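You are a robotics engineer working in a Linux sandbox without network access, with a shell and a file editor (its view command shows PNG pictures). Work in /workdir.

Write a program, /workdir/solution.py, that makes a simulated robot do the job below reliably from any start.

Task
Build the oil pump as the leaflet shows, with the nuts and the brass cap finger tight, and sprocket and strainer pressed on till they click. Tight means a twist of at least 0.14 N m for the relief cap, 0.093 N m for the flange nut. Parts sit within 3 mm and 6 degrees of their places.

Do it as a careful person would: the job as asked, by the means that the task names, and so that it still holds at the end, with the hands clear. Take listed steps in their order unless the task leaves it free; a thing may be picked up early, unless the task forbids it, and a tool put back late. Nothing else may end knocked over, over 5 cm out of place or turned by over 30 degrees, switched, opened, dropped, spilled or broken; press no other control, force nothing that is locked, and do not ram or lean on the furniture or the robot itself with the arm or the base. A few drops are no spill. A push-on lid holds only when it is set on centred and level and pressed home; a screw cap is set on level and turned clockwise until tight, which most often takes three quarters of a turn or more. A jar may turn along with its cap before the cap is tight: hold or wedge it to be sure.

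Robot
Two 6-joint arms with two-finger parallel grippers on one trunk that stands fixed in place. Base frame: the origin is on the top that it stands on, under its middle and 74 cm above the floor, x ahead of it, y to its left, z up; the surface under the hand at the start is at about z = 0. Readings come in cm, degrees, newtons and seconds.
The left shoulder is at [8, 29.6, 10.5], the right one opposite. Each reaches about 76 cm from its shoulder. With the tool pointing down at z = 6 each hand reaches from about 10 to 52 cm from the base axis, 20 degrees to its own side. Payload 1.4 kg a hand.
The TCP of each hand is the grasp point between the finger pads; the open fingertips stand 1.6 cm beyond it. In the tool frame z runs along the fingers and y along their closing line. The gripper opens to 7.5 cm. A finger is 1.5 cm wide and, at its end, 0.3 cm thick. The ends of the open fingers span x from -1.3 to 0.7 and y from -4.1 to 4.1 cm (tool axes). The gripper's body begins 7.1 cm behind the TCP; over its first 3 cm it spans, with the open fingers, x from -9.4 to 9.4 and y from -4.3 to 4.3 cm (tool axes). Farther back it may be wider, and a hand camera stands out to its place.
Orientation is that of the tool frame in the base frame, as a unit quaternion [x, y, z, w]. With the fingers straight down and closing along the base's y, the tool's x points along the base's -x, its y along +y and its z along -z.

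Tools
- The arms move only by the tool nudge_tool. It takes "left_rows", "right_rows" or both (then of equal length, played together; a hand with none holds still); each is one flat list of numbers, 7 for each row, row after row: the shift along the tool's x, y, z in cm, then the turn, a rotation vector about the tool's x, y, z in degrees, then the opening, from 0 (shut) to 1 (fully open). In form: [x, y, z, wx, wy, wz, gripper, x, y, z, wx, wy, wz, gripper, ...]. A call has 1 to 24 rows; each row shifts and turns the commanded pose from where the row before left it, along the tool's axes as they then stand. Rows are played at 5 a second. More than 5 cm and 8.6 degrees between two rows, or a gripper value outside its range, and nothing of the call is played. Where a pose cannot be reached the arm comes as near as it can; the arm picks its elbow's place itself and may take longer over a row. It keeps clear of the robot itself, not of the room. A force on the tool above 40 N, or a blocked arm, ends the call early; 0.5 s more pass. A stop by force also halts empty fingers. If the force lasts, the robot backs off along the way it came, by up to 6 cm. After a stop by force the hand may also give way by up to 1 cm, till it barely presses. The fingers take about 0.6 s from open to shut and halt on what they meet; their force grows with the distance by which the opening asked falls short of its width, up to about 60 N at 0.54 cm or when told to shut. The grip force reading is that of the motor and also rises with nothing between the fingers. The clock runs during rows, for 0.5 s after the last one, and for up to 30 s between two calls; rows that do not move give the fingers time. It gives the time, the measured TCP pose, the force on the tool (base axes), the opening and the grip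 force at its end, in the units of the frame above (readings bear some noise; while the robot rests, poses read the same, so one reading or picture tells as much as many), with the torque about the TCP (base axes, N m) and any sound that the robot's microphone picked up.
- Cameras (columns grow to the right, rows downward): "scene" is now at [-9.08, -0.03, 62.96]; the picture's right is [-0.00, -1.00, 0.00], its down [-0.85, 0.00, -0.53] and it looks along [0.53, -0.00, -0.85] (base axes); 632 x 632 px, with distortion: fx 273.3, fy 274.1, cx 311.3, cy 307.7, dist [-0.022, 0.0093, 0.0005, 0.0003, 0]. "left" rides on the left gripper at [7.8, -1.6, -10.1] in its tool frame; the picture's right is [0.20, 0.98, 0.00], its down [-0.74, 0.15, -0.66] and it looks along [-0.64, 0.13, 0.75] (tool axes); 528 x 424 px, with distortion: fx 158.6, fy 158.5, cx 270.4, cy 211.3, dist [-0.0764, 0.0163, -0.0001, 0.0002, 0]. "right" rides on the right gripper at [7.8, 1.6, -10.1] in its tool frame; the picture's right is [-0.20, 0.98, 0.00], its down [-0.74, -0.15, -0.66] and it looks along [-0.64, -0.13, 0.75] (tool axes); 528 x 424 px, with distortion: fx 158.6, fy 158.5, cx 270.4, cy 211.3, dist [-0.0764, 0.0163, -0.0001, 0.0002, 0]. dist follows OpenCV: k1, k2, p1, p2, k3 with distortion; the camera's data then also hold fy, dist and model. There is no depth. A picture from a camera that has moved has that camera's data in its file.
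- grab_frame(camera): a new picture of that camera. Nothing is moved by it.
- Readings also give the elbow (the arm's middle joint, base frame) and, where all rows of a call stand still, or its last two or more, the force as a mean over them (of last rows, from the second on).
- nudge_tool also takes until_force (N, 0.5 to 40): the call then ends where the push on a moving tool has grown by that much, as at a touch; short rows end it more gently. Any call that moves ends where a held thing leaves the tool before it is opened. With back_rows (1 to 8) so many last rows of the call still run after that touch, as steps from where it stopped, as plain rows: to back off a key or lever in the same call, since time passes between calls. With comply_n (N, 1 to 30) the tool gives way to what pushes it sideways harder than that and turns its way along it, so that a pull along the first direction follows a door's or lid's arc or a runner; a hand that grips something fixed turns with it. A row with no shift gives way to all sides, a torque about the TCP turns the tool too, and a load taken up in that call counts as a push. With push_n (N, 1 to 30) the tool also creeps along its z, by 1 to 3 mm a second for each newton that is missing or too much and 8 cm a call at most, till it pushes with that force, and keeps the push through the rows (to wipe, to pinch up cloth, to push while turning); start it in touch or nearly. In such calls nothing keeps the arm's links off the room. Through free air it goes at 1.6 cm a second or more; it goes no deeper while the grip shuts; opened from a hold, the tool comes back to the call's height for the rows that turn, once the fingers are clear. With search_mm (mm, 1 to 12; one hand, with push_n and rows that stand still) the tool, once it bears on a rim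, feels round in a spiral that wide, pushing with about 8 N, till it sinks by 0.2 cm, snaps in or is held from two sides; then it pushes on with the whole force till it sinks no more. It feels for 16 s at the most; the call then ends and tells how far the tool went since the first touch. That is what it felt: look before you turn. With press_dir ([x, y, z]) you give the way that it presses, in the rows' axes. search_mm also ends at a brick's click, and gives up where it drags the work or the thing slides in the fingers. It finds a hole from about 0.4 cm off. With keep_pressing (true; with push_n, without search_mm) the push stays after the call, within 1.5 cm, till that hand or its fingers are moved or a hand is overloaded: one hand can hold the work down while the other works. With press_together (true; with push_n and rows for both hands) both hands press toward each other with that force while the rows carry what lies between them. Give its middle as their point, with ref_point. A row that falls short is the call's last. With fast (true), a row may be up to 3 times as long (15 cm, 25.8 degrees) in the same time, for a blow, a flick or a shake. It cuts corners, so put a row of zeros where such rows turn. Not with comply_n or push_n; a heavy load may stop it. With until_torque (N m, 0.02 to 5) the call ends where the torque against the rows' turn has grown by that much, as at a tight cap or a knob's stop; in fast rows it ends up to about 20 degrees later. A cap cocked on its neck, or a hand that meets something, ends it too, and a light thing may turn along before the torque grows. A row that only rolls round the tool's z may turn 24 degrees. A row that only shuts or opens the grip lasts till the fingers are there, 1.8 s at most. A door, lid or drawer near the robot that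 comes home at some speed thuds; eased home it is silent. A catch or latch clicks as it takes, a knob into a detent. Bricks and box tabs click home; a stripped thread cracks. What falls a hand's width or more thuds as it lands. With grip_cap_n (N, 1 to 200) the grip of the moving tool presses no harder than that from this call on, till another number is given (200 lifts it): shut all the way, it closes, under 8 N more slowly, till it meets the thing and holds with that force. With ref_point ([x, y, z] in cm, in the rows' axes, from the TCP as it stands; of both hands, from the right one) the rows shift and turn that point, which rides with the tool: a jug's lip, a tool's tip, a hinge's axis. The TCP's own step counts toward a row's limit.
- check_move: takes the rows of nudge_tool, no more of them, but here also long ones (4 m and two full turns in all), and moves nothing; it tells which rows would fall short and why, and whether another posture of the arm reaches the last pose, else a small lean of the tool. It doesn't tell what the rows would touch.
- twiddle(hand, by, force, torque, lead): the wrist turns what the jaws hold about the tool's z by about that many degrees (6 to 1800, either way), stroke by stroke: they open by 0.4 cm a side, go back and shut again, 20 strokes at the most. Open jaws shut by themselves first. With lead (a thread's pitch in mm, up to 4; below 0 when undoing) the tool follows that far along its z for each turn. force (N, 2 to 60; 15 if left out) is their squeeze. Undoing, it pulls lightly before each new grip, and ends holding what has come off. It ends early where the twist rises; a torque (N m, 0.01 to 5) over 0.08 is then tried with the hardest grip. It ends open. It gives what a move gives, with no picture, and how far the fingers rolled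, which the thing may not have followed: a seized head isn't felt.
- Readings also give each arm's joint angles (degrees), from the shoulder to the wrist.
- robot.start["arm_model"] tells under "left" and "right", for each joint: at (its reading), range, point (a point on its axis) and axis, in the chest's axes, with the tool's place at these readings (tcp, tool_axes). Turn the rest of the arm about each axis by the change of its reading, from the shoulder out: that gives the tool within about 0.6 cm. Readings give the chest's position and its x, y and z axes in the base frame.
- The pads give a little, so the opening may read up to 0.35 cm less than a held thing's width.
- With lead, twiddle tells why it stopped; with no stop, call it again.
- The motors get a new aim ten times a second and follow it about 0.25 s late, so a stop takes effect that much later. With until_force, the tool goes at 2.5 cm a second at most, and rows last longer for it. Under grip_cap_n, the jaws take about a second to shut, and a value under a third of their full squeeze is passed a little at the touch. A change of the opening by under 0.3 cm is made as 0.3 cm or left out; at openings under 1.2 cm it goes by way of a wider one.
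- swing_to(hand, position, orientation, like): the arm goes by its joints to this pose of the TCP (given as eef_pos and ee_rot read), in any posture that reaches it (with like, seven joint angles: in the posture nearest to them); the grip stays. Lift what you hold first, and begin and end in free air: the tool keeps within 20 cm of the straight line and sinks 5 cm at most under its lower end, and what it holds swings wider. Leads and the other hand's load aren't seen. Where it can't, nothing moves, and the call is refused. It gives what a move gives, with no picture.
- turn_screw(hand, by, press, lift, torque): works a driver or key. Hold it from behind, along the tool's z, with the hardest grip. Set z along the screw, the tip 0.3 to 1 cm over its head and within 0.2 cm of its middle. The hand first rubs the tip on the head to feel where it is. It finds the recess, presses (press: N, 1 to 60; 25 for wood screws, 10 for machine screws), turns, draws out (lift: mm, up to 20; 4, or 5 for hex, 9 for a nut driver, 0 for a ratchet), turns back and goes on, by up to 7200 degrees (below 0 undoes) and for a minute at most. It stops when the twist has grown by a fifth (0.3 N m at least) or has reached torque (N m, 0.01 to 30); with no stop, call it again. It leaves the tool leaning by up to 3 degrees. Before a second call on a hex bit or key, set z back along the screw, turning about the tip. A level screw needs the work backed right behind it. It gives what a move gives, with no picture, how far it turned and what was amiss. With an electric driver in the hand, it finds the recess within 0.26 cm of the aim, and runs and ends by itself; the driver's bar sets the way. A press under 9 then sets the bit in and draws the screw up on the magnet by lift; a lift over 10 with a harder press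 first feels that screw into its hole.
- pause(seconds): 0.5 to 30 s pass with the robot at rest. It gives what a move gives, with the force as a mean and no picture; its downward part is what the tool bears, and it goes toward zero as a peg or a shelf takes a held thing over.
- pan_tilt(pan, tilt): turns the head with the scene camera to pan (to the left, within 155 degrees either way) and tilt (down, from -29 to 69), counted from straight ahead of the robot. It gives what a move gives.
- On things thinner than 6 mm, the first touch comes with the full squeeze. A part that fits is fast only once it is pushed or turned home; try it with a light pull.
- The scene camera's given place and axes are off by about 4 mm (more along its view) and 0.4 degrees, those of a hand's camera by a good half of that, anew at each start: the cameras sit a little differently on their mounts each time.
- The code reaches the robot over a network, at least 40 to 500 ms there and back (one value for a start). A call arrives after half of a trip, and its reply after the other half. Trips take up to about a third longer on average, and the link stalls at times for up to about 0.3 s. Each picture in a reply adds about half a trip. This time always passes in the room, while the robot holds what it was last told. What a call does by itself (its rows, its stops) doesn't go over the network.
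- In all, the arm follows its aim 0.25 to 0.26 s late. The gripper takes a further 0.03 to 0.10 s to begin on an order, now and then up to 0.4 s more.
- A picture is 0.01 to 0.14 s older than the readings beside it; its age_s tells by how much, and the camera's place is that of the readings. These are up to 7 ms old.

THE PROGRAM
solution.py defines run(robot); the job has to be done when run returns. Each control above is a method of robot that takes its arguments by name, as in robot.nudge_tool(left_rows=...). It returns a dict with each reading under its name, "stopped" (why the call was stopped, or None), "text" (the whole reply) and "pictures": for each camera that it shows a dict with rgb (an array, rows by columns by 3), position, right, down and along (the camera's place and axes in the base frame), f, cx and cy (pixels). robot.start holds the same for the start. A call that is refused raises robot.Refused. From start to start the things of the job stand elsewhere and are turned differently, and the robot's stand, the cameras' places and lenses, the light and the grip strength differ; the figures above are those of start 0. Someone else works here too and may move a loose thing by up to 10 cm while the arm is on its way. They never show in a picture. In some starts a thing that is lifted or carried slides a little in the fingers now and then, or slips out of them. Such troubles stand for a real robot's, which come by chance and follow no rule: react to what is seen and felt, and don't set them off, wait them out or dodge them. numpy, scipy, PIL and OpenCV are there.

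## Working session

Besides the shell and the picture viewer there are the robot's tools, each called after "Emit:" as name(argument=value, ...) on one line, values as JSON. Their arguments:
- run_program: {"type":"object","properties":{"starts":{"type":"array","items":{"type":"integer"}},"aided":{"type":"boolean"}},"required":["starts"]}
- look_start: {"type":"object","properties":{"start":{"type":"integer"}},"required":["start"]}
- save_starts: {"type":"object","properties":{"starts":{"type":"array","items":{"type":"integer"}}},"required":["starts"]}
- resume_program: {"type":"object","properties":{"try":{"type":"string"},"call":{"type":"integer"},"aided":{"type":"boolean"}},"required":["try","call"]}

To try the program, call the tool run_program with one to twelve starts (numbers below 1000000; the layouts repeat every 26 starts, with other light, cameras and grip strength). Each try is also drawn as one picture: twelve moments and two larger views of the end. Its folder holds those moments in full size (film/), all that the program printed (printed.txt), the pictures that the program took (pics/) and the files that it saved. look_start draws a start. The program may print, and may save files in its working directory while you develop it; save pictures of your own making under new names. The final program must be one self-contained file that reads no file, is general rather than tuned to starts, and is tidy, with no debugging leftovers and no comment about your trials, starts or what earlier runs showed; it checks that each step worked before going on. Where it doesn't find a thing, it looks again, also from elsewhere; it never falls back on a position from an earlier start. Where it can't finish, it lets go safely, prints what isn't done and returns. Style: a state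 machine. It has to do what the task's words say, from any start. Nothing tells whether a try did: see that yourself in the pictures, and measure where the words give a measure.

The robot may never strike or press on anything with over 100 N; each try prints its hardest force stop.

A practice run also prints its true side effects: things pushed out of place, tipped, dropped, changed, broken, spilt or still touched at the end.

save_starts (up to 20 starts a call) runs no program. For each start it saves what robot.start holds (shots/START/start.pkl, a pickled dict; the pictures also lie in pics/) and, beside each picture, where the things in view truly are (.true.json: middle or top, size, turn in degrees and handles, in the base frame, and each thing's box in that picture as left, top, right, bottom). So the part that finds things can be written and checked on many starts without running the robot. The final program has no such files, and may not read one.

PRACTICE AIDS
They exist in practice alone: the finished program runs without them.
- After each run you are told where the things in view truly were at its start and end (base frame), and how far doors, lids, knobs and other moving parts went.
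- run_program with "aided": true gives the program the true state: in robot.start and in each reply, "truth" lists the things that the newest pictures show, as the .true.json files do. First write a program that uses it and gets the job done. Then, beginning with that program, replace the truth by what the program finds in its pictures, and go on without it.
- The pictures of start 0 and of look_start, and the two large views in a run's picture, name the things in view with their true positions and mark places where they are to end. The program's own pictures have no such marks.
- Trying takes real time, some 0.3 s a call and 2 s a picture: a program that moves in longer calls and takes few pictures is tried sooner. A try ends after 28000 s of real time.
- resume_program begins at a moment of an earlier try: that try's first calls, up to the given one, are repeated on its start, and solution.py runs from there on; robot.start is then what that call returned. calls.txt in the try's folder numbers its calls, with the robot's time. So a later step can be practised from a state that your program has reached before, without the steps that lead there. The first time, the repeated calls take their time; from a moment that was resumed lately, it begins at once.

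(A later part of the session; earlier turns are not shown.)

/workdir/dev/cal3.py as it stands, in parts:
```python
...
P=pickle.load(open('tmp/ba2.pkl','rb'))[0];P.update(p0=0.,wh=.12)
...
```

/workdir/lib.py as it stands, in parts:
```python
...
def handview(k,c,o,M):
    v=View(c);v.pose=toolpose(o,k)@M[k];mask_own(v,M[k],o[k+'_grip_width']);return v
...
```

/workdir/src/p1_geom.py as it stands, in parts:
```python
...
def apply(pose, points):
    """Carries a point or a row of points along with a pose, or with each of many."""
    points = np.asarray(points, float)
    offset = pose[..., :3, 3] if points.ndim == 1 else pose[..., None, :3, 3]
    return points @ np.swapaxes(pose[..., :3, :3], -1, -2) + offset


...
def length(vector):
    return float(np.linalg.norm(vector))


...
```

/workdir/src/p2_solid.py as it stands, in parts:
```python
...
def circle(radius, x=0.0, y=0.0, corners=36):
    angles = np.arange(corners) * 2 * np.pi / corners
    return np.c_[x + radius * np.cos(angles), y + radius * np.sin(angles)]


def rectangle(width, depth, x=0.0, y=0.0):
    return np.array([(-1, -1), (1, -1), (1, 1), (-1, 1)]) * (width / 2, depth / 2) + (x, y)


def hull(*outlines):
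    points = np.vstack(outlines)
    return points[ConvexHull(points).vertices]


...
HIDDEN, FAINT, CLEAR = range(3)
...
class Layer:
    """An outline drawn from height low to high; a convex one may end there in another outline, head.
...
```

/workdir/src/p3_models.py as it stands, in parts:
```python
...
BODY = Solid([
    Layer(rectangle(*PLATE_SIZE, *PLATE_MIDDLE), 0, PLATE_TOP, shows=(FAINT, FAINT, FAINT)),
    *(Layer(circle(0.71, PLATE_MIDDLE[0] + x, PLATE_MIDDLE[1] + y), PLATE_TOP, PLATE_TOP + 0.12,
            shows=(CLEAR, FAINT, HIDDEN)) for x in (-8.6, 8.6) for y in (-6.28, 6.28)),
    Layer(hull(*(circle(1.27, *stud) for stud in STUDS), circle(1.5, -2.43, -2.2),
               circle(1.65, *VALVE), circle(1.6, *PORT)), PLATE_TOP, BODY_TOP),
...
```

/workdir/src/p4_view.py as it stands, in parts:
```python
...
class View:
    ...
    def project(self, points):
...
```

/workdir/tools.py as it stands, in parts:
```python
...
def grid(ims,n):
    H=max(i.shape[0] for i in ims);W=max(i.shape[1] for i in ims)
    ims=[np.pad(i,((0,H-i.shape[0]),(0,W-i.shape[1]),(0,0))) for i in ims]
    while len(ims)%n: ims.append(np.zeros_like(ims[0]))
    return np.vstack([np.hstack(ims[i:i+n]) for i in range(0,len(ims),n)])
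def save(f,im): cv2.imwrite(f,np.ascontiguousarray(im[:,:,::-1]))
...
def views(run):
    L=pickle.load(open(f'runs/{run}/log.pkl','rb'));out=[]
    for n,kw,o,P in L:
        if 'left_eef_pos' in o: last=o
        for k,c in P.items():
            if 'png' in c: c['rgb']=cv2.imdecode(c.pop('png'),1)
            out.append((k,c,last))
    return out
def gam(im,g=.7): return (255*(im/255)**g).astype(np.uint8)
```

```bash
cd /workdir && cat src/p4_view.py src/p5_find.py
```

```text
# ---------------------------------------------------------------------------
# Pictures, and fitting shapes to the edges in them
# ---------------------------------------------------------------------------

EDGE_CONTRAST = 5.0
DIRECTIONS = 12


class View:
    """A picture with its camera; pose takes the camera's frame to the base frame."""

    def __init__(self, picture):
        self.rgb = np.asarray(picture["rgb"])
        self.image = cv2.GaussianBlur(self.rgb.astype(np.float32), (0, 0), 0.6)
        self.focal = np.array([picture["f"], picture.get("fy", picture["f"])])
        self.centre = np.array([picture["cx"], picture["cy"]])
        self.lens = np.array(picture.get("dist", np.zeros(5)), float)
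        axes = np.column_stack([picture["right"], picture["down"], picture["along"]])
        self.pose = shift(picture["position"])
        self.pose[:3, :3] = Rotation.from_matrix(axes).as_matrix()
        self.usable = np.zeros(self.rgb.shape[:2], np.uint8)
        self.usable[3:-3, 3:-3] = 1

    @property
    def eye(self):
        return self.pose[:3, 3]

    def project(self, points):
        local = (np.asarray(points, float) - self.eye) @ self.pose[:3, :3]
        depth = np.maximum(local[..., 2], 1e-3)
        x, y = (np.clip(local[..., k] / depth, -4, 4) for k in (0, 1))
        k1, k2, p1, p2, k3 = self.lens
        r2 = x * x + y * y
        gain = 1 + r2 * (k1 + r2 * (k2 + r2 * k3))
        bent = np.stack([x * gain + 2 * p1 * x * y + p2 * (r2 + 2 * x * x),
                         y * gain + p1 * (r2 + 2 * y * y) + 2 * p2 * x * y], -1)
        return bent * self.focal + self.centre

    def rays(self, pixels):
        flat = ((np.asarray(pixels, float) - self.centre) / self.focal).reshape(-1, 1, 2)
        flat = cv2.undistortPointsIter(flat, np.eye(3), self.lens, None, None, (cv2.TERM_CRITERIA_COUNT, 30, 0))
        return unit(np.c_[flat[:, 0], np.ones(len(flat))]) @ self.pose[:3, :3].T

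    def on_level(self, pixels, height):
        rays = self.rays(pixels)
        return self.eye + rays * ((height - self.eye[2]) / np.minimum(rays[:, 2:], -1e-3))

    def sample(self, pixels, image=None, smooth=cv2.INTER_LINEAR):
        """Values of an image at pixels, which are given as an array of two dimensions or three."""
        image = self.image if image is None else image
        grid = np.asarray(pixels, np.float32)
        if grid.size == 0:
            return np.zeros(grid.shape[:-1] + image.shape[2:], image.dtype)
        values = cv2.remap(image, grid.reshape(len(grid), -1, 2), None, smooth)
        return values.reshape(grid.shape[:-1] + image.shape[2:])

    def shows(self, pixels):
        return self.sample(pixels, self.usable, cv2.INTER_NEAREST) > 0

    @cached_property
    def colours(self):
        """How much greyer (less green), warmer (red against blue) and lighter each pixel is than the bench."""
        red, green, blue = np.moveaxis(np.log(self.image + 6), -1, 0)
        colours = np.stack([(red + blue) / 2 - green, red - blue, green], -1)
        bench = (np.abs(colours[..., 0] + 0.14) < 0.06) & (np.abs(colours[..., 1]) < 0.35) & (green > 4.2)
        return colours - (np.median(colours[bench], 0) if bench.sum() > 2000 else np.float32((-0.13, 0, 4.9)))

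    @cached_property
    def edge_distances(self):
        """For each of the directions, every pixel's distance from an edge whose normal points that way."""
        soft = cv2.GaussianBlur(self.image, (0, 0), 0.6)
        dx, dy = (cv2.Scharr(soft, -1, *order, scale=1 / 32) for order in ((1, 0), (0, 1)))
        xx, yy = contrast(dx) ** 2, contrast(dy) ** 2
        angle = np.arctan2(contrast(dx + dy) ** 2 - xx - yy, xx - yy) / 2
        size = np.sqrt(xx + yy) * 100
        edges = cv2.Canny((size * np.cos(angle)).astype(np.int16), (size * np.sin(angle)).astype(np.int16),
                          70 * EDGE_CONTRAST, 130 * EDGE_CONTRAST, L2gradient=True) > 0
        sector = angle / np.pi * DIRECTIONS
        maps = [edges & (np.abs(wrap(sector - k, DIRECTIONS)) < 1.2) for k in range(DIRECTIONS)]
        maps = np.stack([cv2.distanceTransform((~m).astype(np.uint8), cv2.DIST_L2, 3) for m in maps])
        return np.minimum(maps, 100)


class Outline:
    """The edges of a solid as one view should show them."""

    def __init__(self, view, solid, pose, others=()):
        index = solid.edges_seen_from(apply(inverse(pose), view.eye))
        self.whole = len(index)
        index = index[view.shows(view.project(apply(pose, solid.points[index])))]
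        for other, other_pose in others:
            back = inverse(other_pose)
            index = index[~other.hides(apply(back @ pose, solid.points[index]), apply(back, view.eye))]
        self.view, self.index = view, index
        self.points, self.along = solid.points[index], solid.along[index]

    def place(self, pose):
        """The points in the base frame, their pixels, and the edges' directions and normals there."""
        points = apply(pose, self.points)
        pixels = self.view.project(points)
        along = unit(self.view.project(points + 0.02 * self.along @ pose[:3, :3].T) - pixels)
        return points, pixels, along, along[:, ::-1] * (1, -1)

    def measure(self, pose, reach):
        """Looks across each edge for the picture's edge.

        Gives the points, the pixels that each moves across its edge per cm, the way
        to the edge in pixels, and a weight that is zero where there is none.
        """
        points, pixels, along, normals = self.place(pose)
        offsets = np.arange(-reach - 1.5, reach + 1.51, 0.5)
        lines = pixels[:, None] + offsets[:, None] * normals[:, None]
        profile = sum(self.view.sample(lines + side * along[:, None], smooth=cv2.INTER_CUBIC)
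                      for side in (-0.8, 0, 0.8)) / 3
        slope = contrast(profile[:, 2:] - profile[:, :-2]) * self.view.shows(lines[:, 1:-1])
        before, here, after = slope[:, :-2], slope[:, 1:-1], slope[:, 2:]
        strength = here ** 2 / (here ** 2 + EDGE_CONTRAST ** 2)
        peaks = (here > before) & (here >= after) & (before > 0) & (after > 0)
        merit = peaks * strength * here ** 0.3 * np.exp(-0.7 * (offsets[2:-2] / reach) ** 2)
        best = np.arange(len(points)), merit.argmax(1)
        bend = np.minimum(before[best] - 2 * here[best] + after[best], -1e-6)
        way = offsets[2:-2][best[1]] + 0.25 * np.clip((before[best] - after[best]) / bend, -1, 1)
        gain = np.stack([np.sum((self.view.project(points + step) - pixels) * normals, 1) / 0.01
                         for step in np.eye(3) * 0.01], 1)
        return points, gain, way, strength[best] * peaks[best]


def contrast(change):
    """The size of a colour difference, with hue counted more than brightness."""
    grey = change.mean(-1)
    return np.sqrt(grey ** 2 + 2.0 * np.sum((change - grey[..., None]) ** 2, -1))


@dataclass
class Fit:
    pose: np.ndarray
    support: float
    count: int
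    spread: np.ndarray


def fit(solid, pose, views, doubt, pivot=None, others=(), reaches=(4, 3, 2, 1.5, 1.5), expected=None):
    """Moves a solid (or one for each view) till its edges lie on those of the views.

    doubt tells how far it may be off the expected pose: along the axes of pivot in cm,
    then about them in degrees. support is the share of its edges that are then found.
    """
    shapes = solid if isinstance(solid, list) else [solid] * len(views)
    expected = pose if expected is None else expected
    pivot = shift(expected[:3, 3]) if pivot is None else pivot
    back = inverse(pivot)
    stiffness = np.diag(1 / np.square(doubt))
    information, support, count = stiffness, 0.0, 0
    for round_, reach in enumerate(reaches):
        if round_ % 2 == 0:
            outlines = [Outline(view, shape, pose, others) for view, shape in zip(views, shapes)]
            outlines = [outline for outline in outlines if len(outline.points) > 3]
        if not outlines:
            return Fit(pose, 0.0, 0, np.asarray(doubt, float))
        measured = [outline.measure(pose, reach) for outline in outlines]
        points, gain, way, weight = (np.concatenate(column) for column in zip(*measured))
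        gain = gain @ pivot[:3, :3]
        slopes = np.c_[gain, np.radians(np.cross(apply(back, points), gain))]
        strayed = back @ pose @ inverse(expected) @ pivot
        strayed = np.r_[strayed[:3, 3], turn_of(strayed)]
        step = np.zeros(6)
        for scale in np.array([1.0, 0.6, 0.4, 0.3, 0.3]) * reach:
            trust = weight / (1 + ((way - slopes @ step) / scale) ** 2) ** 2 / max(1.0, reach / 2) ** 2
            information = slopes.T @ (slopes * trust[:, None]) + stiffness
            step = np.linalg.solve(information, slopes.T @ (trust * way) - stiffness @ strayed)
        pose = pivot @ shift(step[:3]) @ turn(step[3:]) @ back @ pose
        support, count = float(np.mean(weight * np.exp(-((way - slopes @ step) / 0.9) ** 2))), len(way)
    return Fit(pose, support, count, np.sqrt(np.diag(np.linalg.inv(information))))


def search(solid, pose, view, doubt, pivot=None, others=(), tries=3000, keep=4):
    """The few distinct poses, within about twice the doubt, whose edges lie nearest to those of the view."""
    outline = Outline(view, solid, pose, others)
    if len(outline.points) < 4:
        return [pose]
    random = np.random.default_rng(0)
    pivot = shift(pose[:3, 3]) if pivot is None else pivot
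    local = inverse(pivot) @ pose
    some = random.permutation(len(outline.points))[:120]
    ends = apply(local, np.r_[outline.points[some], outline.points[some] + 0.05 * outline.along[some]])
    limit = np.array(view.usable.shape[::-1]) - 1

    def distances(steps):
        turns = pivot[:3, :3] @ Rotation.from_rotvec(steps[:, 3:], degrees=True).as_matrix()
        placed = ends @ turns.transpose(0, 2, 1) + apply(pivot, steps[:, :3])[:, None]
        pixels, ahead = np.split(view.project(placed), 2, axis=1)
        along = ahead - pixels
        sector = np.round(np.arctan2(-along[..., 0], along[..., 1]) / np.pi * DIRECTIONS).astype(int)
        cell = np.clip(np.round(pixels).astype(int), 0, limit)
        return pixels, view.edge_distances[sector % DIRECTIONS, cell[..., 1], cell[..., 0]]

    steps = random.normal(size=(tries, 6)) * doubt
    pixels, gaps = distances(steps)
    scatter = float(np.median(np.linalg.norm(pixels - pixels.mean(0), axis=-1)))
    for share, survivors in ((0.3, 30), (0.15, 16), (0.07, 8), (0.0, keep)):
        tolerance = max(1.2, share * scatter)
        merit = np.mean(1 / (1 + (gaps / tolerance) ** 2), 1)
        best = []
        while len(best) < survivors and merit.max() > 0:
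            best.append(merit.argmax())
            merit[np.abs(pixels[:, :12] - pixels[best[-1], :12]).mean((1, 2)) < max(1.0, tolerance / 3)] = 0
        steps = steps[best]
        if share:
            brood = np.repeat(steps, tries // 3 // len(steps), 0)
            steps = np.r_[steps, brood + random.normal(size=brood.shape) * doubt * share]
            pixels, gaps = distances(steps)
    return [pivot @ shift(step[:3]) @ turn(step[3:]) @ local for step in steps]
# ---------------------------------------------------------------------------
# Finding things in pictures
# ---------------------------------------------------------------------------

def patches(mask, least):
    """The outlines, in pixels, of the connected patches of a mask."""
    outlines, _ = cv2.findContours(mask.astype(np.uint8), cv2.RETR_LIST, cv2.CHAIN_APPROX_NONE)
    return [outline[:, 0] for outline in outlines if -cv2.contourArea(outline, oriented=True) > least]


def best_fit(solid, poses, view, doubt, pivot=None, others=()):
    """The best fit of a solid near any of some poses."""
    fits = [fit(solid, start, [view], doubt, pivot, others, expected=pose)
            for pose in poses for start in search(solid, pose, view, doubt, pivot, others, keep=3)]
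    return max(fits, key=lambda found: found.support, default=None)


def find_body(view):
    """The pump body's fit, starting from its blue plate, which may show in two pieces."""
    pieces = [view.on_level(outline, PLATE_TOP)[:, :2].astype(np.float32)
              for outline in patches(view.colours[..., 1] < -0.5, 30)]
    plates = []
    for pair in itertools.combinations_with_replacement([p for p in pieces if np.abs(p).max() < 90], 2):
        middle, sides, angle = cv2.minAreaRect(np.vstack(pair))
        plate = shift(*middle, 0) @ turn_z(angle + 90 * (sides[0] < sides[1]))
        plates.append((length(np.subtract((max(sides), min(sides)), PLATE_SIZE)), plate))
    poses = [plate @ turn_z(angle) @ shift(-PLATE_MIDDLE[0], -PLATE_MIDDLE[1], 0)
             for misfit, plate in sorted(plates, key=lambda entry: entry[0])[:2] if misfit < 4 for angle in (0, 180)]
    found = best_fit(BODY, poses, view, (0.8, 0.8, 0.01, 0.01, 0.01, 4))
    return found if found and found.support > 0.5 else None
```

```bash
cd /workdir && cat lib.py tools.py dev/rec.py dev/x_cal.py mk.sh
```

```text
import glob
from tools import *
for f in sorted(glob.glob('/workdir/src/p[0-9]*.py')):
    exec(compile(open(f).read(),f,'exec'))
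def draw(view,items,scale=3,margin=12,others=(),box=None,g=.7):
    px=[]
    for i,(s,T) in enumerate(items):
        o=Outline(view,s,T,[it for j,it in enumerate(items) if j!=i]+list(others)); px.append(o.place(T)[1])
    allp=np.vstack(px)
    H,W=view.rgb.shape[:2]
    if box is None:
        if len(allp)==0: allp=np.array([[0,0],[W,H]])
        lo=np.maximum(allp.min(0)-margin,0).astype(int);hi=np.minimum(allp.max(0)+margin,[W,H]).astype(int)
    else: lo,hi=np.maximum(np.array(box[:2]),0).astype(int),np.minimum(np.array(box[2:]),[W,H]).astype(int)
    if scale>20: scale=scale/max(hi-lo)
    im=cv2.resize(gam(view.rgb[lo[1]:hi[1],lo[0]:hi[0]],g),None,fx=scale,fy=scale,interpolation=cv2.INTER_CUBIC)
    cols=[(255,0,0),(0,255,255),(255,255,0),(255,0,255),(0,255,0)]
    for i,p in enumerate(px):
        for u in (p-lo+.5)*scale-.5: cv2.circle(im,(int(round(u[0]*8)),int(round(u[1]*8))),6,cols[i%5],-1,cv2.LINE_AA,3)
    return im if H==632 else im[::-1,::-1].copy()
from scipy.spatial import cKDTree
def bundle(build,P,free,obs,rounds=(3,2,2,1.5,1.5),verbose=True):
    """obs: list of dict(view,pose,doubt,pivot,expected,others,key)"""
    P=dict(P)
    for reach in rounds:
        M={}
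        for key in {k for o in obs for k in o.get('keys',[None])}:
            bb=(lambda p: build(p,key)) if key is not None else build
            S=bb(P);D=[]
            for k in free:
                S2=bb({**P,k:P[k]+.02})
                d,i=cKDTree(np.c_[S2.points,S2.along*2,S2.faces[0]*.2]).query(np.c_[S.points,S.along*2,S.faces[0]*.2])
                e=S2.points[i]-S.points;e-=S2.along[i]*np.sum(e*S2.along[i],1)[:,None];e/=.02
                e[np.linalg.norm(e,axis=1)>2]=0;D.append(e)
            M[key]=S,np.stack(D,-1)
        H=np.eye(len(free))*100;g=np.zeros(len(free));sup=[]
        for o in obs:
            vs=o.get('views') or [o['view']];SD=[M[k] for k in o.get('keys',[None]*len(vs))]
            f=fit([x[0] for x in SD],o['pose'],vs,o['doubt'],o.get('pivot'),o.get('others',()),reaches=(reach+1,reach),expected=o['expected']);o['pose']=f.pose;o['support']=f.support;sup.append(f.support)
            ols=[(Outline(v,S,f.pose,o.get('others',())),D) for v,(S,D) in zip(vs,SD)];ols=[x for x in ols if len(x[0].index)>4]
            if not ols: continue
            pts,gain,way,w,DD=(np.concatenate(c) for c in zip(*[ol.measure(f.pose,reach)+(D[ol.index],) for ol,D in ols]))
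            w=w/(1+(way/(.4*reach))**2)**2
            pv=o.get('pivot'); pv=shift(o['expected'][:3,3]) if pv is None else pv
            gl=gain@pv[:3,:3];A=np.c_[gl,np.radians(np.cross(apply(inverse(pv),pts),gl))];B=np.einsum('ni,nik->nk',gain@f.pose[:3,:3],DD)
            K=np.diag(1/np.square(o['doubt']));st=inverse(pv)@f.pose@inverse(o['expected'])@pv;st=np.r_[st[:3,3],turn_of(st)]
            Haa=A.T@(A*w[:,None])+K;Hab=A.T@(B*w[:,None])
            H+=B.T@(B*w[:,None])-Hab.T@np.linalg.solve(Haa,Hab);g+=B.T@(w*way)-Hab.T@np.linalg.solve(Haa,A.T@(w*way)-K@st)
        st=np.linalg.solve(H,g)
        for k,s in zip(free,st): P[k]=round(float(P[k]+np.clip(s,-.2,.2)),3)
        if verbose: print(reach,np.mean(sup).round(3),np.abs(st).max().round(3),end=' | ')
    print()
    return P
def toolpose(o,h):
    T=shift(o[h+'_eef_pos']);T[:3,:3]=Rot.from_quat(o[h+'_ee_rot']).as_matrix();return T
def mount0(h):
    sg=1 if h=='right' else -1
    T=shift(7.8,1.6*sg,-10.1);r=unit([-.203*sg,.979,0]);a=unit([-.643,-.1333*sg,.7543]);T[:3,:3]=Rot.from_matrix(np.c_[r,np.cross(a,r),a]).as_matrix();return T
def calib_mount(h,V):
    vs=[];ss=[]
    for k,c,o in V:
        v=View(c);v.pose=mount0(h);v.usable[268:]=0;vs.append(v);ss.append(fingers(round(o[h+'_grip_width'],1)))
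    f=fit(ss,np.eye(4),vs,[.17,.17,.17,.12,.12,.12],shift(v.eye),reaches=(6,5,3,2,1.5,1.5))
    return inverse(f.pose)@mount0(h)
def mask_own(v,M,w):
    keep=v.pose;v.pose=M;v.usable[258:]=0
    for sg in (-1,1):
        for k in range(3):
            P=[(x,sg*(w/2+y),z) for z,b,f,i,o in FINGER[k:k+2] for x in (b,f) for y in (i,o)]
            if k==0: P+=[(.7,sg*(w/2+y),-6.5) for y in (.3,2.5)]
            cv2.fillConvexPoly(v.usable,cv2.convexHull(np.round(v.project(np.array(P))).astype(np.int32)),0)
    v.usable=cv2.erode(v.usable,np.ones((3,3),np.uint8));v.pose=keep
def handview(k,c,o,M):
    v=View(c);v.pose=toolpose(o,k)@M[k];mask_own(v,M[k],o[k+'_grip_width']);return v
def survey_run(s): return ('008' if s<12 else '009' if s<24 else '010')+f'_start{s}'
def all_truth(run):
    out=[]
    for n,kw,o,P in pickle.load(open(f'runs/{run}/log.pkl','rb')):
        for t in o.get('truth',[]):
            if not any(u['name']==t['name'] and length(np.subtract(u['centre'],t['centre']))<1 for u in out): out.append(t)
    return out
import numpy as np, cv2, json, pickle, glob
def loadpic(f):
    c=json.load(open(f[:-4]+'.json')); c['rgb']=cv2.imread(f)[:,:,::-1].copy()
    for k in ('position','right','down','along','dist'): c[k]=np.array(c[k],float)
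    return c
def proj(c,P):
    R=np.array([c['right'],c['down'],c['along']]); X=(P-c['position'])@R.T
    z=np.maximum(X[...,2],1e-3);x=X[...,0]/z;y=X[...,1]/z;r2=x*x+y*y;k1,k2,p1,p2,k3=c['dist']
    g=1+k1*r2+k2*r2*r2
    return np.stack([c['f']*(x*g+2*p1*x*y+p2*(r2+2*x*x))+c['cx'],c['fy']*(y*g+p1*(r2+2*y*y)+2*p2*x*y)+c['cy']],-1)
def rect(c,o,u,v,w,h,res):
    a,b=np.meshgrid((np.arange(int(w/res))+.5)*res-w/2,(np.arange(int(h/res))+.5)*res-h/2)
    P=np.array(o)+a[...,None]*np.array(u)+b[...,None]*np.array(v)
    m=proj(c,P).astype(np.float32)
    return cv2.remap(c['rgb'],m[...,0],m[...,1],cv2.INTER_CUBIC)
def grid(ims,n):
    H=max(i.shape[0] for i in ims);W=max(i.shape[1] for i in ims)
    ims=[np.pad(i,((0,H-i.shape[0]),(0,W-i.shape[1]),(0,0))) for i in ims]
    while len(ims)%n: ims.append(np.zeros_like(ims[0]))
    return np.vstack([np.hstack(ims[i:i+n]) for i in range(0,len(ims),n)])
def save(f,im): cv2.imwrite(f,np.ascontiguousarray(im[:,:,::-1]))
from scipy.spatial.transform import Rotation as Rot
np.set_printoptions(suppress=True,linewidth=200)
def views(run):
    L=pickle.load(open(f'runs/{run}/log.pkl','rb'));out=[]
    for n,kw,o,P in L:
        if 'left_eef_pos' in o: last=o
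        for k,c in P.items():
            if 'png' in c: c['rgb']=cv2.imdecode(c.pop('png'),1)
            out.append((k,c,last))
    return out
def gam(im,g=.7): return (255*(im/255)**g).astype(np.uint8)


import pickle as _pickle, time as _time, traceback as _tb
np.set_printoptions(suppress=True, linewidth=200)
class Recorder:
    def __init__(s, robot):
        s.r = robot; s.start = robot.start; s.Refused = robot.Refused; s.log = []; s.keep('start', {}, robot.start)
        s.truth = robot.start.get('truth')
        globals()['REC'] = s
    def keep(s, name, kw, o):
        pics = {c: {k: v for k, v in p.items() if k != 'rgb'} for c, p in (o.get('pictures') or {}).items()}
        for c in pics: pics[c]['png'] = cv2.imencode('.png', o['pictures'][c]['rgb'])[1]
        s.log.append((name, kw, {k: v for k, v in o.items() if k != 'pictures'}, pics))
        if 'truth' in o: s.truth = o['truth']
        return o
    def __getattr__(s, name):
        return lambda **kw: s.keep(name, kw, getattr(s.r, name)(**kw))
    def save(s): _pickle.dump(s.log, open('log.pkl', 'wb'))


def run(robot):
    robot = Recorder(robot)
    try: go(robot)
    finally: robot.save()
def go(robot):
    st = {'o': robot.start}; grip = {h: 1. for h in SIDE}
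    def pose(h):
        T = shift(st['o'][h+'_eef_pos']); T[:3, :3] = Rotation.from_quat(st['o'][h+'_ee_rot']).as_matrix(); return T
    aim = {h: pose(h) for h in SIDE}
    def play(h, poses):
        rows = []
        for T in poses:
            D = inverse(aim[h]) @ T; rows.append([*D[:3, 3], *turn_of(D), grip[h]]); aim[h] = T
        for i in range(0, len(rows), 24):
            st['o'] = robot.nudge_tool(**{h+'_rows': np.ravel(rows[i:i+24]).tolist()})
            if st['o']['stopped']: print(st['o']['stopped'])
        robot.log[-1][2]['aim'] = dict(aim)
    def line(h, q):
        q0 = joints_for(SIDE[h], aim[h]); return np.linspace(q0, q, int(np.abs(q-q0).sum()/7)+2)[1:]
    def goq(h, q): play(h, link_frames(SIDE[h], line(h, np.array(q, float)))[6])
    for h in ('left', 'right'):
        sg = SIDE[h]; az = joints_for(sg, aim[h])[0]*sg
        goq(h, joints_for(sg, shift(6, -30*sg, 13) @ turn_z(az) @ shift(17, 0, 0) @ turn_y(5) @ POINTING_DOWN))
        for g in (1, .45, .16):
            grip[h] = g; play(h, [aim[h]]); robot.grab_frame(camera=h)
        grip[h] = 1.
        goq(h, [az*sg, -35, 100, 70, 90, 0]); goq(h, [0, -35, 100, 50, 90, 0])
    B = find_body(View(robot.grab_frame(camera='scene')['pictures']['scene'])).pose
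    rng = np.random.default_rng(int(abs(B[0, 3])*1000))
    def ok(h, q):
        C, R = arm_balls(SIDE[h], q, 7.5); T = link_frames(SIDE[h], q)[6]
        F = finger_balls(7.5); C = np.concatenate([C, apply(T, F[:, :3])], -2); R = np.r_[R, F[:, 3]]
        L = apply(inverse(B), C)
        return np.all(C[..., 2]-R > 8.5) and np.all(L[..., 1]+R < 13+.5*L[..., 2])
    for h in ('left', 'right'):
        sg = SIDE[h]; n = 0; tries = 0
        while n < 22 and tries < 40000:
            tries += 1
            q = rng.uniform([-30, -30, 40, -20, 40, -112], [80, 70, 150, 85, 140, 112])
            cam = link_frames(sg, q)[6] @ camera_mount(sg); p = apply(inverse(cam) @ B, (0, 0, 4))
            if not (10 < length(p) < 27 and p[2] > 0 and abs(p[0]/p[2]) < .7 and -.8 < p[1]/p[2] < -.1): continue
            if not ok(h, line(h, q)): continue
            goq(h, q); robot.grab_frame(camera=h); n += 1
        goq(h, [20, -20, 100, 60, 90, 0])
        az = bearing(B[:3, 3]-arm_root(sg))
        T = shift(*B[:2, 3], 10) @ turn_z(az) @ shift(4, 0, 0) @ turn_y(-25) @ POINTING_DOWN
        goq(h, joints_for(sg, T)); robot.grab_frame(camera=h)
        if h == 'left':
            for ax in (1, 0, 2):
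                for d in (.2, .2, .2, -.1, -.1, -.1, -.1, -.2):
                    play(h, [shift(turn_z(az)[:3, ax]*d) @ aim[h]]); robot.grab_frame(camera=h)
        goq(h, [0, -35, 100, 50, 90, 0])
#!/bin/bash
# mk.sh extra-files... : builds solution.py from src/p*.py plus dev files
cd /workdir
python3 - "$@" <<'P'
import sys,glob
s='\n\n\n'.join(open(f).read().strip('\n') for f in sorted(glob.glob('src/p[0-9]*.py'))+sys.argv[1:])+'\n'
open('solution.py','w').write(s); compile(s,'solution.py','exec'); print(s.count('\n'),'lines')
P
```

```bash
cd /workdir && cat dev/cal1.py dev/cal2.py dev/cal3.py
```

```text
import os; os.environ['OMP_NUM_THREADS']='1';os.environ['OPENBLAS_NUM_THREADS']='1'
import sys; sys.path.insert(0,'/workdir')
from lib import *
cv2.setNumThreads(1)
def one(s):
    V=views(f'011_start{s}')
    M={'left':calib_mount('left',V[3:6]),'right':calib_mount('right',V[6:9])}
    B=find_body(View(V[9][1])).pose;out=[];E={}
    for k,c,o in V[10:]:
        v=handview(k,c,o,M);Tr=toolpose(o,k);pv=shift(apply(Tr,[-4.4,0,-12]))
        T0=Tr@inverse(E.get(k,np.eye(4)))@inverse(Tr)@B
        f=best_fit(BODY,[T0],v,np.array([.5,.5,.5,1.5,1.5,1.5]),pv)
        if f.support<.6: f=max(f,best_fit(BODY,[B,f.pose],v,np.array([1,1,1,3,3,3.]),pv),key=lambda f:f.support)
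        f=fit(BODY,f.pose,[v],[2,2,2,9,9,9],pv,reaches=(3,2,1.5,1.5))
        Tt=B@inverse(f.pose)@Tr
        if f.support>.55: E[k]=inverse(Tr)@Tt
        out.append(dict(h=k,Tr=Tr,Tt=Tt,sup=f.support,o={a:b for a,b in o.items() if a not in('truth','text')}))
    return s,B,M,out
if __name__=='__main__':
    from multiprocessing import Pool
    R=Pool(2).map(one,[5,6,8,9,12,16,17,20])
    pickle.dump(R,open('tmp/cal.pkl','wb'))
    for s,B,M,out in R:
        print(s,np.sort([round(x['sup'],2) for x in out])[[0,1,2,3,5,30,-1]])
        for h in SIDE:
            D=np.array([difference(x['Tr'],x['Tt']) for x in out if x['h']==h and x['sup']>.55]);print('  ',h,D.mean(0).round(2),D.std(0).round(2),end=' ')
            D=np.array([difference(x['o']['aim'][h],x['Tr']) for x in out if x['h']==h]);print('lag',D.mean(0).round(2),D.std(0).round(2))
import sys; sys.path.insert(0,'/workdir')
from lib import *
from scipy.optimize import least_squares
R=pickle.load(open('tmp/cal.pkl','rb'))
def torques(sg,q):
    fr=link_frames(sg,q);P=[f[...,:3,3] for f in fr]
    ms=[((P[1]+P[2])/2,1.4,1),((P[2]+P[3])/2,1.0,2),((P[3]+P[4])/2,.5,3),(apply(fr[6],[-4.4,0,-11]),.9,5)]
    return np.stack([sum(np.sum(fr[j][...,:3,JOINT_AXES[j]]*np.cross(c-P[j],[0,0,-9.8*m]),-1)/100 for c,m,l in ms if l>=j)*(sg if j in(0,4,5) else 1) for j in range(6)],-1)
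def model(sg,q,d,x):
    T=link_frames(sg,q+x[:6]+torques(sg,q)*x[6:12]+d*x[12:18]+(q-[20,20,90,50,90,0])*x[30:36]/100)[6]
    return shift(x[24:27])@turn_about(arm_root(sg),x[27:30])@T@shift(x[18:21])@turn(x[21:24])
def err(A,B): return np.c_[B[:,:3,3]-A[:,:3,3],turn_of(B@inverse(A))]
if __name__=='__main__':
  sets={'off':[2]*6+[0]*30,'flex':[2]*6+[0,1,1,1,1,0]+[0]*24,'back':[2]*6+[0,1,1,1,1,0]+[.3]*6+[0]*18,'tool':[2]*6+[0,1,1,1,1,0]+[.3]*6+[.1]*3+[.3]*3+[0]*12,'base':[2]*6+[0,1,1,1,1,0]+[.3]*6+[.1]*3+[.3]*3+[.2]*6+[0]*6,'gain':[2]*6+[0,1,1,1,1,0]+[.3]*6+[.1]*3+[.3]*3+[.2]*6+[1]*6}
  for name,sd in sets.items():
    sd=np.array(sd,float);ii=np.flatnonzero(sd);X=[];E=[];BB=[]
    for s,B,M,out in R:
        D={}
        for h,sg in SIDE.items():
            o=[x for x in out if x['h']==h][:22];q=joints_for(sg,np.array([x['Tr'] for x in o]));D[sg]=q,np.sign(np.diff(np.r_[[[0,-35,100,50,90,0]],q],axis=0)),np.array([x['Tt'] for x in o])
        def un(z):
            x=np.zeros((2,36));x[:,ii]=z[7:].reshape(2,-1)*sd[ii];return x
        def res(z,raw=False):
            G=shift(z[0]*.5,z[1]*.5,z[2]*.5)@turn_about(B[:3,3],z[3:6]*.5)
            e=np.vstack([err(model(sg,D[sg][0],D[sg][1],x),G@shift(z[6]*.01*((D[sg][2]@camera_mount(sg))[:,:3,3]-B[:3,3]))@D[sg][2]) for sg,x in zip((1,-1),un(z))])
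            return e if raw else np.r_[(e/[.04,.04,.04,.15,.15,.15]).ravel(),z]
        z=least_squares(res,np.zeros(7+2*len(ii)),max_nfev=4,method='trf',x_scale=100).x;X+=list(un(z));E.append(res(z,True));BB.append(z[:7]*([.5]*6+[1]))
    X=np.array(X);print(name,np.vstack(E).std(0).round(3),'body',np.mean(BB,0).round(2),np.std(BB,0).round(2))
    if name in('back','gain','tool'):
        for k,n in enumerate('off flex back tool base gain'.split()):
            if sd[6*k:6*k+6].any(): print('   ',n,X[:,6*k:6*k+6].mean(0).round(3),X[:,6*k:6*k+6].std(0).round(3))
    if name=='back': print(np.round(BB,2))
import os; os.environ['OMP_NUM_THREADS']='1';os.environ['OPENBLAS_NUM_THREADS']='1'
import sys; sys.path.insert(0,'/workdir'); sys.path.insert(0,'/workdir/dev')
from cal2 import *
def body(p):
    g=type('G',(),p)
    out=hull(*[circle(p[f'r{i}'],p[f'x{i}'],p[f'y{i}']) for i in range(5)])
    L=[Layer(rectangle(g.pw,g.pd,g.px,g.py),g.p0,g.ph,shows=(FAINT,FAINT,FAINT)),Layer(out,g.ph,g.top),Layer(circle(g.bro,g.bx),g.top,g.top+g.bh,shows=(CLEAR,FAINT,FAINT))]
    L+=[Layer(circle(g.sr,x,y),g.top,g.top+g.sh,shows=(CLEAR,FAINT,FAINT)) for x,y in ((g.s0,0),(g.s1x,g.s1y),(g.s1x,-g.s1y))]
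    L+=[Layer(circle(g.wr,g.px+a*g.wx,g.py+b*g.wy),g.ph,g.ph+g.wh,shows=(CLEAR,FAINT,HIDDEN)) for a in (-1,1) for b in (-1,1)]
    for s in (-1,1): L+=[bore(circle(g.pr,s*g.gx),g.floor,g.top),bore(circle(g.br,s*g.gx),g.ph,g.floor)]
    L+=[bore(circle(g.bri,g.bx),1,g.top+g.bh),bore(circle(g.tr,g.tx,g.ty),1,g.top)]
    return Solid(L,.25)
P=pickle.load(open('tmp/ba2.pkl','rb'))[0];P.update(p0=0.,wh=.12)
free=[k for k in P if k not in('p0','wh')]
sd=np.array([2]*6+[0,.1,.2,.5,.5,0]+[.15]*6+[.05]*3+[.1]*3+[.1]*6+[0]*6,float);ii=np.flatnonzero(sd);n=len(ii)
data=[]
for s,B,M,out in R:
    V=views(f'011_start{s}')[10:];O=[]
    for a,(h,sg) in enumerate(SIDE.items()):
        idx=[i for i,x in enumerate(out) if x['h']==h][:22];q=joints_for(sg,np.array([out[i]['Tr'] for i in idx]));d=np.sign(np.diff(np.r_[[[0,-35,100,50,90,0]],q],axis=0))
        for i,qi,di in zip(idx,q,d): O.append(dict(a=a,sg=sg,h=h,q=qi,d=di,V=V[i],Tt=out[i]['Tt']))
    data.append(dict(B=B,M=M,O=O,z=np.zeros(3+2*n)))
zs=np.zeros(3) # shared: z, tilt x, tilt y
def pred(D,o,z,zs):
    x=np.zeros(36);x[ii]=z[3:].reshape(2,-1)[o['a']]*sd[ii]
    G=shift(z[0]*.5,z[1]*.5,zs[0])@turn_about(D['B'][:3,3],(zs[1],zs[2],z[2]*.4))
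    return inverse(G)@model(o['sg'],o['q'],o['d'],x)
for it in range(5):
    S=body(P);DD=[]
    for k in free:
        S2=body({**P,k:P[k]+.02});d,i=cKDTree(np.c_[S2.points,S2.along*2,S2.faces[0]*.2]).query(np.c_[S.points,S.along*2,S.faces[0]*.2])
        e=S2.points[i]-S.points;e-=S2.along[i]*np.sum(e*S2.along[i],1)[:,None];e/=.02;e[np.linalg.norm(e,axis=1)>2]=0;DD.append(e)
    DD=np.stack(DD,-1);m=len(free)+3;N=m+len(data)*(3+2*n);H=np.eye(N);H[:m-3,:m-3]*=25;g=np.zeros(N);sup=[];E=[]
    for j,D in enumerate(data):
        o0=m+j*(3+2*n);g[o0:o0+3+2*n]=-D['z'];B=D['B']
        for o in D['O']:
            v=handview(*o['V'],D['M']);Tp=pred(D,o,D['z'],zs)
            v.pose=o['Tt']@D['M'][o['h']];pv=shift(o['Tt'][:3,3])
            if it:
                f=fit(S,B,[v],[.1,.1,.1,.3,.3,.3],pv,reaches=(2,1.5),expected=o['Tt']@inverse(Tp)@B);sup.append(f.support);o['Tt']=B@inverse(f.pose)@o['Tt'];v.pose=o['Tt']@D['M'][o['h']]
            ol=Outline(v,S,B);pts,gain,way,w=ol.measure(B,2);w=w/(1+(way/.8)**2)**2
            A=-np.c_[gain,np.radians(np.cross(pts-o['Tt'][:3,3],gain))];Bm=np.einsum('ni,nik->nk',gain@B[:3,:3],DD[ol.index])
            cols=np.r_[0:3,3+o['a']*n:3+o['a']*n+n]
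            J=np.array([difference(Tp,pred(D,o,D['z'],zs+e*.01)) for e in np.eye(3)]+[difference(Tp,pred(D,o,D['z']+np.eye(3+2*n)[c]*.01,zs)) for c in cols]).T/.01
            e=difference(o['Tt'],Tp);E.append(e);r=way-A@e;F=np.c_[Bm,A@J]
            K=np.diag(1/np.square([.03,.03,.03,.08,.08,.08]));Haa=A.T@(A*w[:,None])+K;Haf=A.T@(F*w[:,None])
            c=np.r_[0:m,o0+cols];H[np.ix_(c,c)]+=F.T@(F*w[:,None])-Haf.T@np.linalg.solve(Haa,Haf);g[c]+=F.T@(w*r)-Haf.T@np.linalg.solve(Haa,A.T@(w*r))
    st=np.linalg.solve(H,g)
    for k,s in zip(free,st): P[k]=round(float(P[k]+s),3)
    zs+=st[m-3:m]
    for j,D in enumerate(data): D['z']+=st[m+j*(3+2*n):m+(j+1)*(3+2*n)]
    print(it,np.mean(sup) if sup else 0,np.std(E,0).round(3),zs.round(3),flush=True)
print(P)
X=np.zeros((16,36));X[:,ii]=np.vstack([D['z'][3:].reshape(2,-1) for D in data])*sd[ii]
for k,nm in enumerate('off flex back tool base'.split()): print('   ',nm,X[:,6*k:6*k+6].mean(0).round(3),X[:,6*k:6*k+6].std(0).round(3))
print(np.array([D['z'][:3]*[.5,.5,.4] for D in data]).round(2))
for D in data:
    for o in D['O']: del o['V'];o['Tp']=pred(D,o,D['z'],zs)
pickle.dump((P,data),open('tmp/cal3.pkl','wb'))
```

```bash
cd /workdir; cat dev/cal4.py; python3 -c "
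import pickle;print(pickle.load(open('tmp/cal3.pkl','rb'))[0]);print(pickle.load(open('tmp/ba2.pkl','rb'))[0])"
```

```text
import sys; sys.path.insert(0,'/workdir'); sys.path.insert(0,'/workdir/dev')
from cal2 import *
data=pickle.load(open('tmp/cal4.pkl','rb'))
def jac(sg,q):
    fr=link_frames(sg,q);p=fr[6][:3,3]
    return np.array([np.r_[np.radians(np.cross(f[:3,a],p-f[:3,3])),f[:3,a]]*(sg if j in(0,4,5) else 1) for j,(f,a) in enumerate(zip(fr,JOINT_AXES))]).T
W=1/np.array([.04,.04,.04,.15,.15,.15])
Y=[];A=[];C={}
for j,D in enumerate(data):
    z=D['z'];G=shift(z[0]*.5,z[1]*.5,0)@turn_about(D['B'][:3,3],(0,0,z[2]*.4))
    for o in D['O']:
        sg=o['sg'];off=z[3:].reshape(2,-1)[o['a'],:6]*2;q=o['q']+off;T=link_frames(sg,q)[6];p=T[:3,3];J=jac(sg,q)
        Y.append(difference(T,G@o['Tf'])*W);a=np.zeros((6,8*15));a[:,j*15+3+6*o['a']:j*15+9+6*o['a']]=J
        a[:2,j*15:j*15+2]=np.eye(2);a[:,j*15+2]=np.r_[np.radians(np.cross(UP,p)),UP];A.append(a*W[:,None])
        outs={f'J{k+1}':J[:,k] for k in range(6)}
        for nm,Rm in (('base',np.eye(3)),('arm',turn_z(sg*q[0])[:3,:3]),('tool',T[:3,:3])):
            for k in range(3):
                outs[nm+'T'+'xyz'[k]]=np.r_[Rm[:,k],0,0,0];outs[nm+'R'+'xyz'[k]]=np.r_[0,0,0,Rm[:,k]]
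                for pn,pt in (('root',arm_root(sg)),('body',D['B'][:3,3]+[0,0,4]),('cam',(T@camera_mount(sg))[:3,3])): outs[nm+pn+'xyz'[k]]=np.r_[np.radians(np.cross(Rm[:,k],p-pt)),Rm[:,k]]
        outs['scale']=np.r_[(T@camera_mount(sg))[:3,3]-D['B'][:3,3],0,0,0]/100
        tau=torques(sg,q);ins={'1':1,'sg':sg}
        for k in range(6): ins.update({f'tau{k+1}':tau[k],f'stau{k+1}':np.tanh(tau[k]*20),f'd{k+1}':o['d'][k],f'sin{k+1}':np.sin(np.radians(q[k])),f'cos{k+1}':np.cos(np.radians(q[k]))})
        for on,ov in outs.items():
            for i_n,iv in ins.items():
                if i_n in('1','sg') or on=='J'+i_n[-1]: C.setdefault(on+'*'+i_n,[]).append(ov*iv*W)
Y=np.concatenate(Y);A=np.vstack(A);C={k:np.concatenate(v) for k,v in C.items()};sel=[]
for it in range(14):
    Q=np.linalg.qr(A)[0];r=Y-Q@(Q.T@Y);x=np.linalg.lstsq(A,Y,rcond=None)[0]
    sc={k:(lambda c:(c@r)**2/(c@c+1e-3))(c-Q@(Q.T@c)) for k,c in C.items()};b=sorted(sc,key=sc.get)[::-1]
    print((r.reshape(-1,6).std(0)/W).round(3),[(k,int(sc[k])) for k in b[:4]]);sel.append(b[0]);A=np.c_[A,C[b[0]]]
print(dict(zip(sel,x[120:].round(3).tolist())))
print((r.reshape(16,-1,6).std(1)/W).round(2))
{'pw': 19.458, 'pd': 14.864, 'px': 0.995, 'py': 1.291, 'ph': 0.707, 'top': 4.678, 'floor': 2.478, 'pr': 1.987, 'gx': 1.594, 'br': 0.727, 's0': -5.206, 's1x': 2.389, 's1y': 3.498, 'sr': 0.372, 'sh': 2.167, 'bx': 7.203, 'bro': 0.991, 'bri': 0.71, 'bh': 0.781, 'tx': -2.4, 'ty': 5.994, 'tr': 0.811, 'x0': -5.263, 'y0': -0.02, 'x1': 2.413, 'y1': -3.453, 'x2': 7.153, 'y2': 0.019, 'x3': -2.348, 'y3': 5.948, 'x4': -2.06, 'y4': -1.463, 'r0': 1.225, 'r1': 1.3, 'r2': 1.723, 'r3': 1.644, 'r4': 2.283, 'wx': 8.588, 'wy': 6.277, 'wr': 0.717, 'p0': 0.0, 'wh': 0.12}
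{'pw': 19.5, 'pd': 14.855, 'px': 0.995, 'py': 1.28, 'ph': 0.754, 'top': 4.699, 'floor': 2.482, 'pr': 1.985, 'gx': 1.602, 'br': 0.738, 's0': -5.234, 's1x': 2.381, 's1y': 3.503, 'sr': 0.377, 'sh': 2.163, 'bx': 7.224, 'bro': 1.008, 'bri': 0.708, 'bh': 0.795, 'tx': -2.426, 'ty': 6.008, 'tr': 0.816, 'x0': -5.263, 'y0': -0.029, 'x1': 2.371, 'y1': -3.311, 'x2': 7.161, 'y2': 0.013, 'x3': -2.335, 'y3': 5.919, 'x4': -2.482, 'y4': -2.253, 'r0': 1.256, 'r1': 1.455, 'r2': 1.744, 'r3': 1.696, 'r4': 1.421, 'wx': 8.602, 'wy': 6.279, 'wr': 0.709}
```

```bash
cd /workdir && cat > tmp/a.py <<'E'
from lib import *
V=views('011_start5')
R=pickle.load(open('tmp/cal.pkl','rb'))
s,B,M,out=R[0]
ims=[]
d=[(length(apply(x['Tt']@M[x['h']],(0,0,0))-B[:3,3]),i) for i,x in enumerate(out)]
d.sort()
for _,i in d[:4]:
    v=handview(*V[10+i],M);v.pose=out[i]['Tt']@M[out[i]['h']]
    px=v.project(apply(B,BODY.corners));lo=np.maximum(px.min(0)-5,0).astype(int);hi=(px.max(0)+5).astype(int)
    im=v.rgb[lo[1]:hi[1],lo[0]:hi[0]][::-1,::-1];sc=700/max(im.shape)
    ims.append(cv2.resize(gam(im),None,fx=sc,fy=sc,interpolation=cv2.INTER_CUBIC))
save('tmp/a.png',grid(ims,2))
E
python3 tmp/a.py 2>&1 | tail -3 || true; PYTHONPATH=. python3 tmp/a.py
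```

```text
Traceback (most recent call last):
  File "/workdir/tmp/a.py", line 1, in <module>
    from lib import *
  File "/workdir/lib.py", line 2, in <module>
    from tools import *
  File "/workdir/tools.py", line 1, in <module>
    import numpy as np, cv2, json, pickle, glob
ModuleNotFoundError: No module named 'cv2'
```

View /workdir/tmp/a.png

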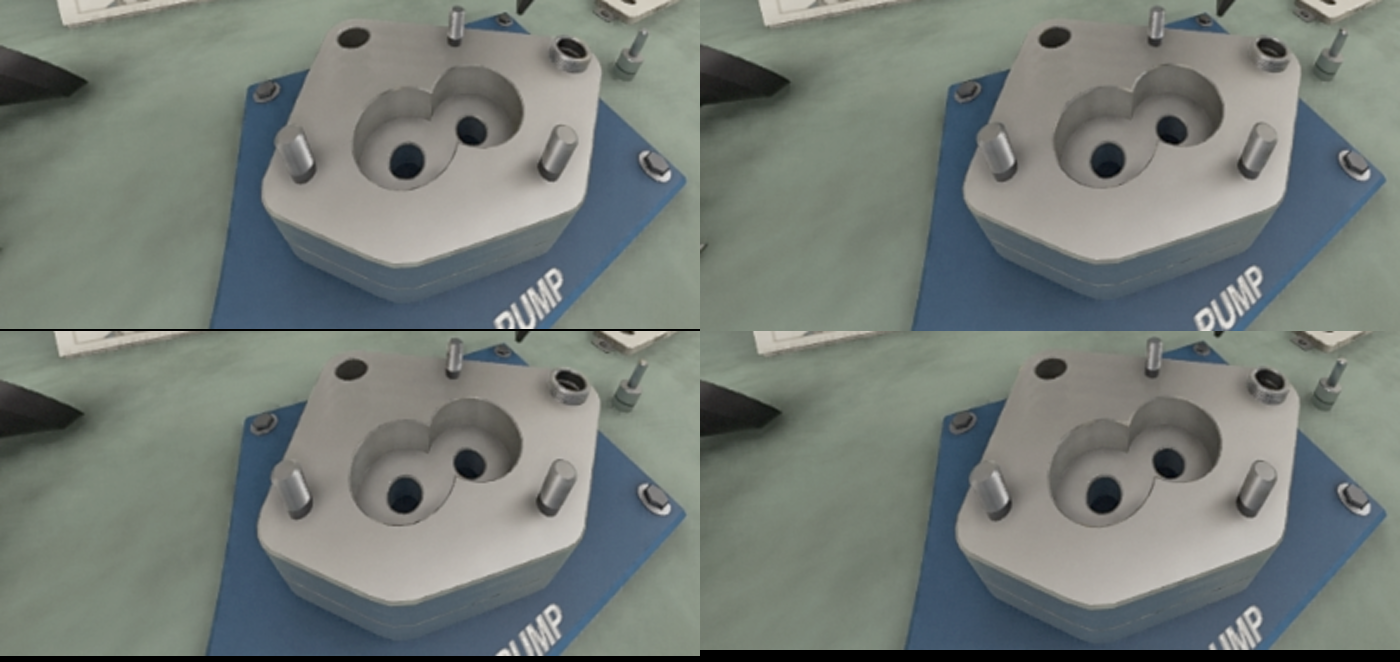

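```bash
cd /workdir && echo $PYTHONPATH && python3 - <<'E'
s=open('dev/cal3.py').read()
s=s.replace("""    L=[Layer(rectangle(g.pw,g.pd,g.px,g.py),g.p0,g.ph,shows=(FAINT,FAINT,FAINT)),Layer(out,g.ph,g.top),""","""    out2=hull(*[circle(p[f'r{i}']-g.bi,p[f'x{i}'],p[f'y{i}']) for i in range(5)])
    L=[Layer(rectangle(g.pw,g.pd,g.px,g.py),g.p0,g.ph-g.pb,shows=(FAINT,FAINT,HIDDEN)),Layer(rectangle(g.pw-2*g.pi,g.pd-2*g.pi,g.px,g.py),g.ph-g.pb,g.ph,shows=(HIDDEN,FAINT,HIDDEN)),Layer(out,g.ph,g.top-g.bb,shows=(HIDDEN,CLEAR,HIDDEN)),Layer(out2,g.top-g.bb,g.top,shows=(HIDDEN,FAINT,HIDDEN)),""")
s=s.replace("P.update(p0=0.,wh=.12)","P.update(p0=0.,wh=.12,bi=.1,bb=.1,pb=.12,pi=.12,ph=.8)")
s=s.replace("'tmp/cal3.pkl'","'tmp/cal5.pkl'")
s=s.replace("P[k]=round(float(P[k]+s),3)","P[k]=round(float(P[k]+s),3) if k not in('bi','bb','pb','pi') else max(.07,round(float(P[k]+s),3))")
open('dev/cal5.py','w').write(s)
E
time python3 dev/cal5.py
```

```text
0 0 [0.722 0.561 0.484 1.835 1.728 1.825] [-0.15  -0.025  0.912]
1 0.7692355148479386 [0.034 0.038 0.049 0.118 0.139 0.094] [-0.122 -0.04   0.961]
2 0.7764275500249928 [0.034 0.035 0.043 0.105 0.143 0.09 ] [-0.131 -0.051  0.963]
3 0.7768974737326348 [0.034 0.035 0.042 0.106 0.15  0.087] [-0.149 -0.067  0.975]
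4 0.7754137571893529 [0.033 0.035 0.042 0.109 0.134 0.087] [-0.152 -0.065  1.035]
{'pw': 19.576, 'pd': 14.99, 'px': 0.993, 'py': 1.322, 'ph': 0.6, 'top': 4.634, 'floor': 2.409, 'pr': 1.991, 'gx': 1.595, 'br': 0.727, 's0': -5.213, 's1x': 2.392, 's1y': 3.503, 'sr': 0.375, 'sh': 2.149, 'bx': 7.212, 'bro': 1.0, 'bri': 0.71, 'bh': 0.76, 'tx': -2.402, 'ty': 5.991, 'tr': 0.812, 'x0': -5.238, 'y0': -0.009, 'x1': 2.381, 'y1': -3.283, 'x2': 7.136, 'y2': 0.025, 'x3': -2.35, 'y3': 5.92, 'x4': -2.495, 'y4': -2.285, 'r0': 1.274, 'r1': 1.487, 'r2': 1.756, 'r3': 1.7, 'r4': 1.393, 'wx': 8.605, 'wy': 6.301, 'wr': 0.72, 'p0': 0.0, 'wh': 0.12, 'bi': 0.07, 'bb': 0.07, 'pb': 0.136, 'pi': 0.07}
    off [-0.011  0.176  0.112 -0.38   0.186 -0.389] [0.885 0.183 0.369 1.691 1.348 2.301]
    flex [0.    0.047 0.003 0.377 0.813 0.   ] [0.    0.013 0.05  0.103 0.204 0.   ]
    back [-0.114 -0.013  0.01  -0.002 -0.034 -0.058] [0.023 0.02  0.021 0.022 0.031 0.031]
    tool [-0.069  0.012  0.012  0.001 -0.166 -0.002] [0.015 0.015 0.045 0.096 0.073 0.008]
    base [ 0.005 -0.004  0.     0.009 -0.002 -0.   ] [0.077 0.15  0.128 0.07  0.114 0.002]
[[-1.09  0.74  1.15]
 [-1.6   0.83  0.96]
 [-0.6   1.13  1.54]
 [-0.83 -0.18 -1.22]
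 [ 0.45 -0.5  -0.67]
 [ 0.81  0.9   0.3 ]
 [ 0.41 -0.51  0.13]
 [ 0.42 -0.72 -0.72]]
real	2m24.861s
user	2m23.943s
sys	0m0.835s
```

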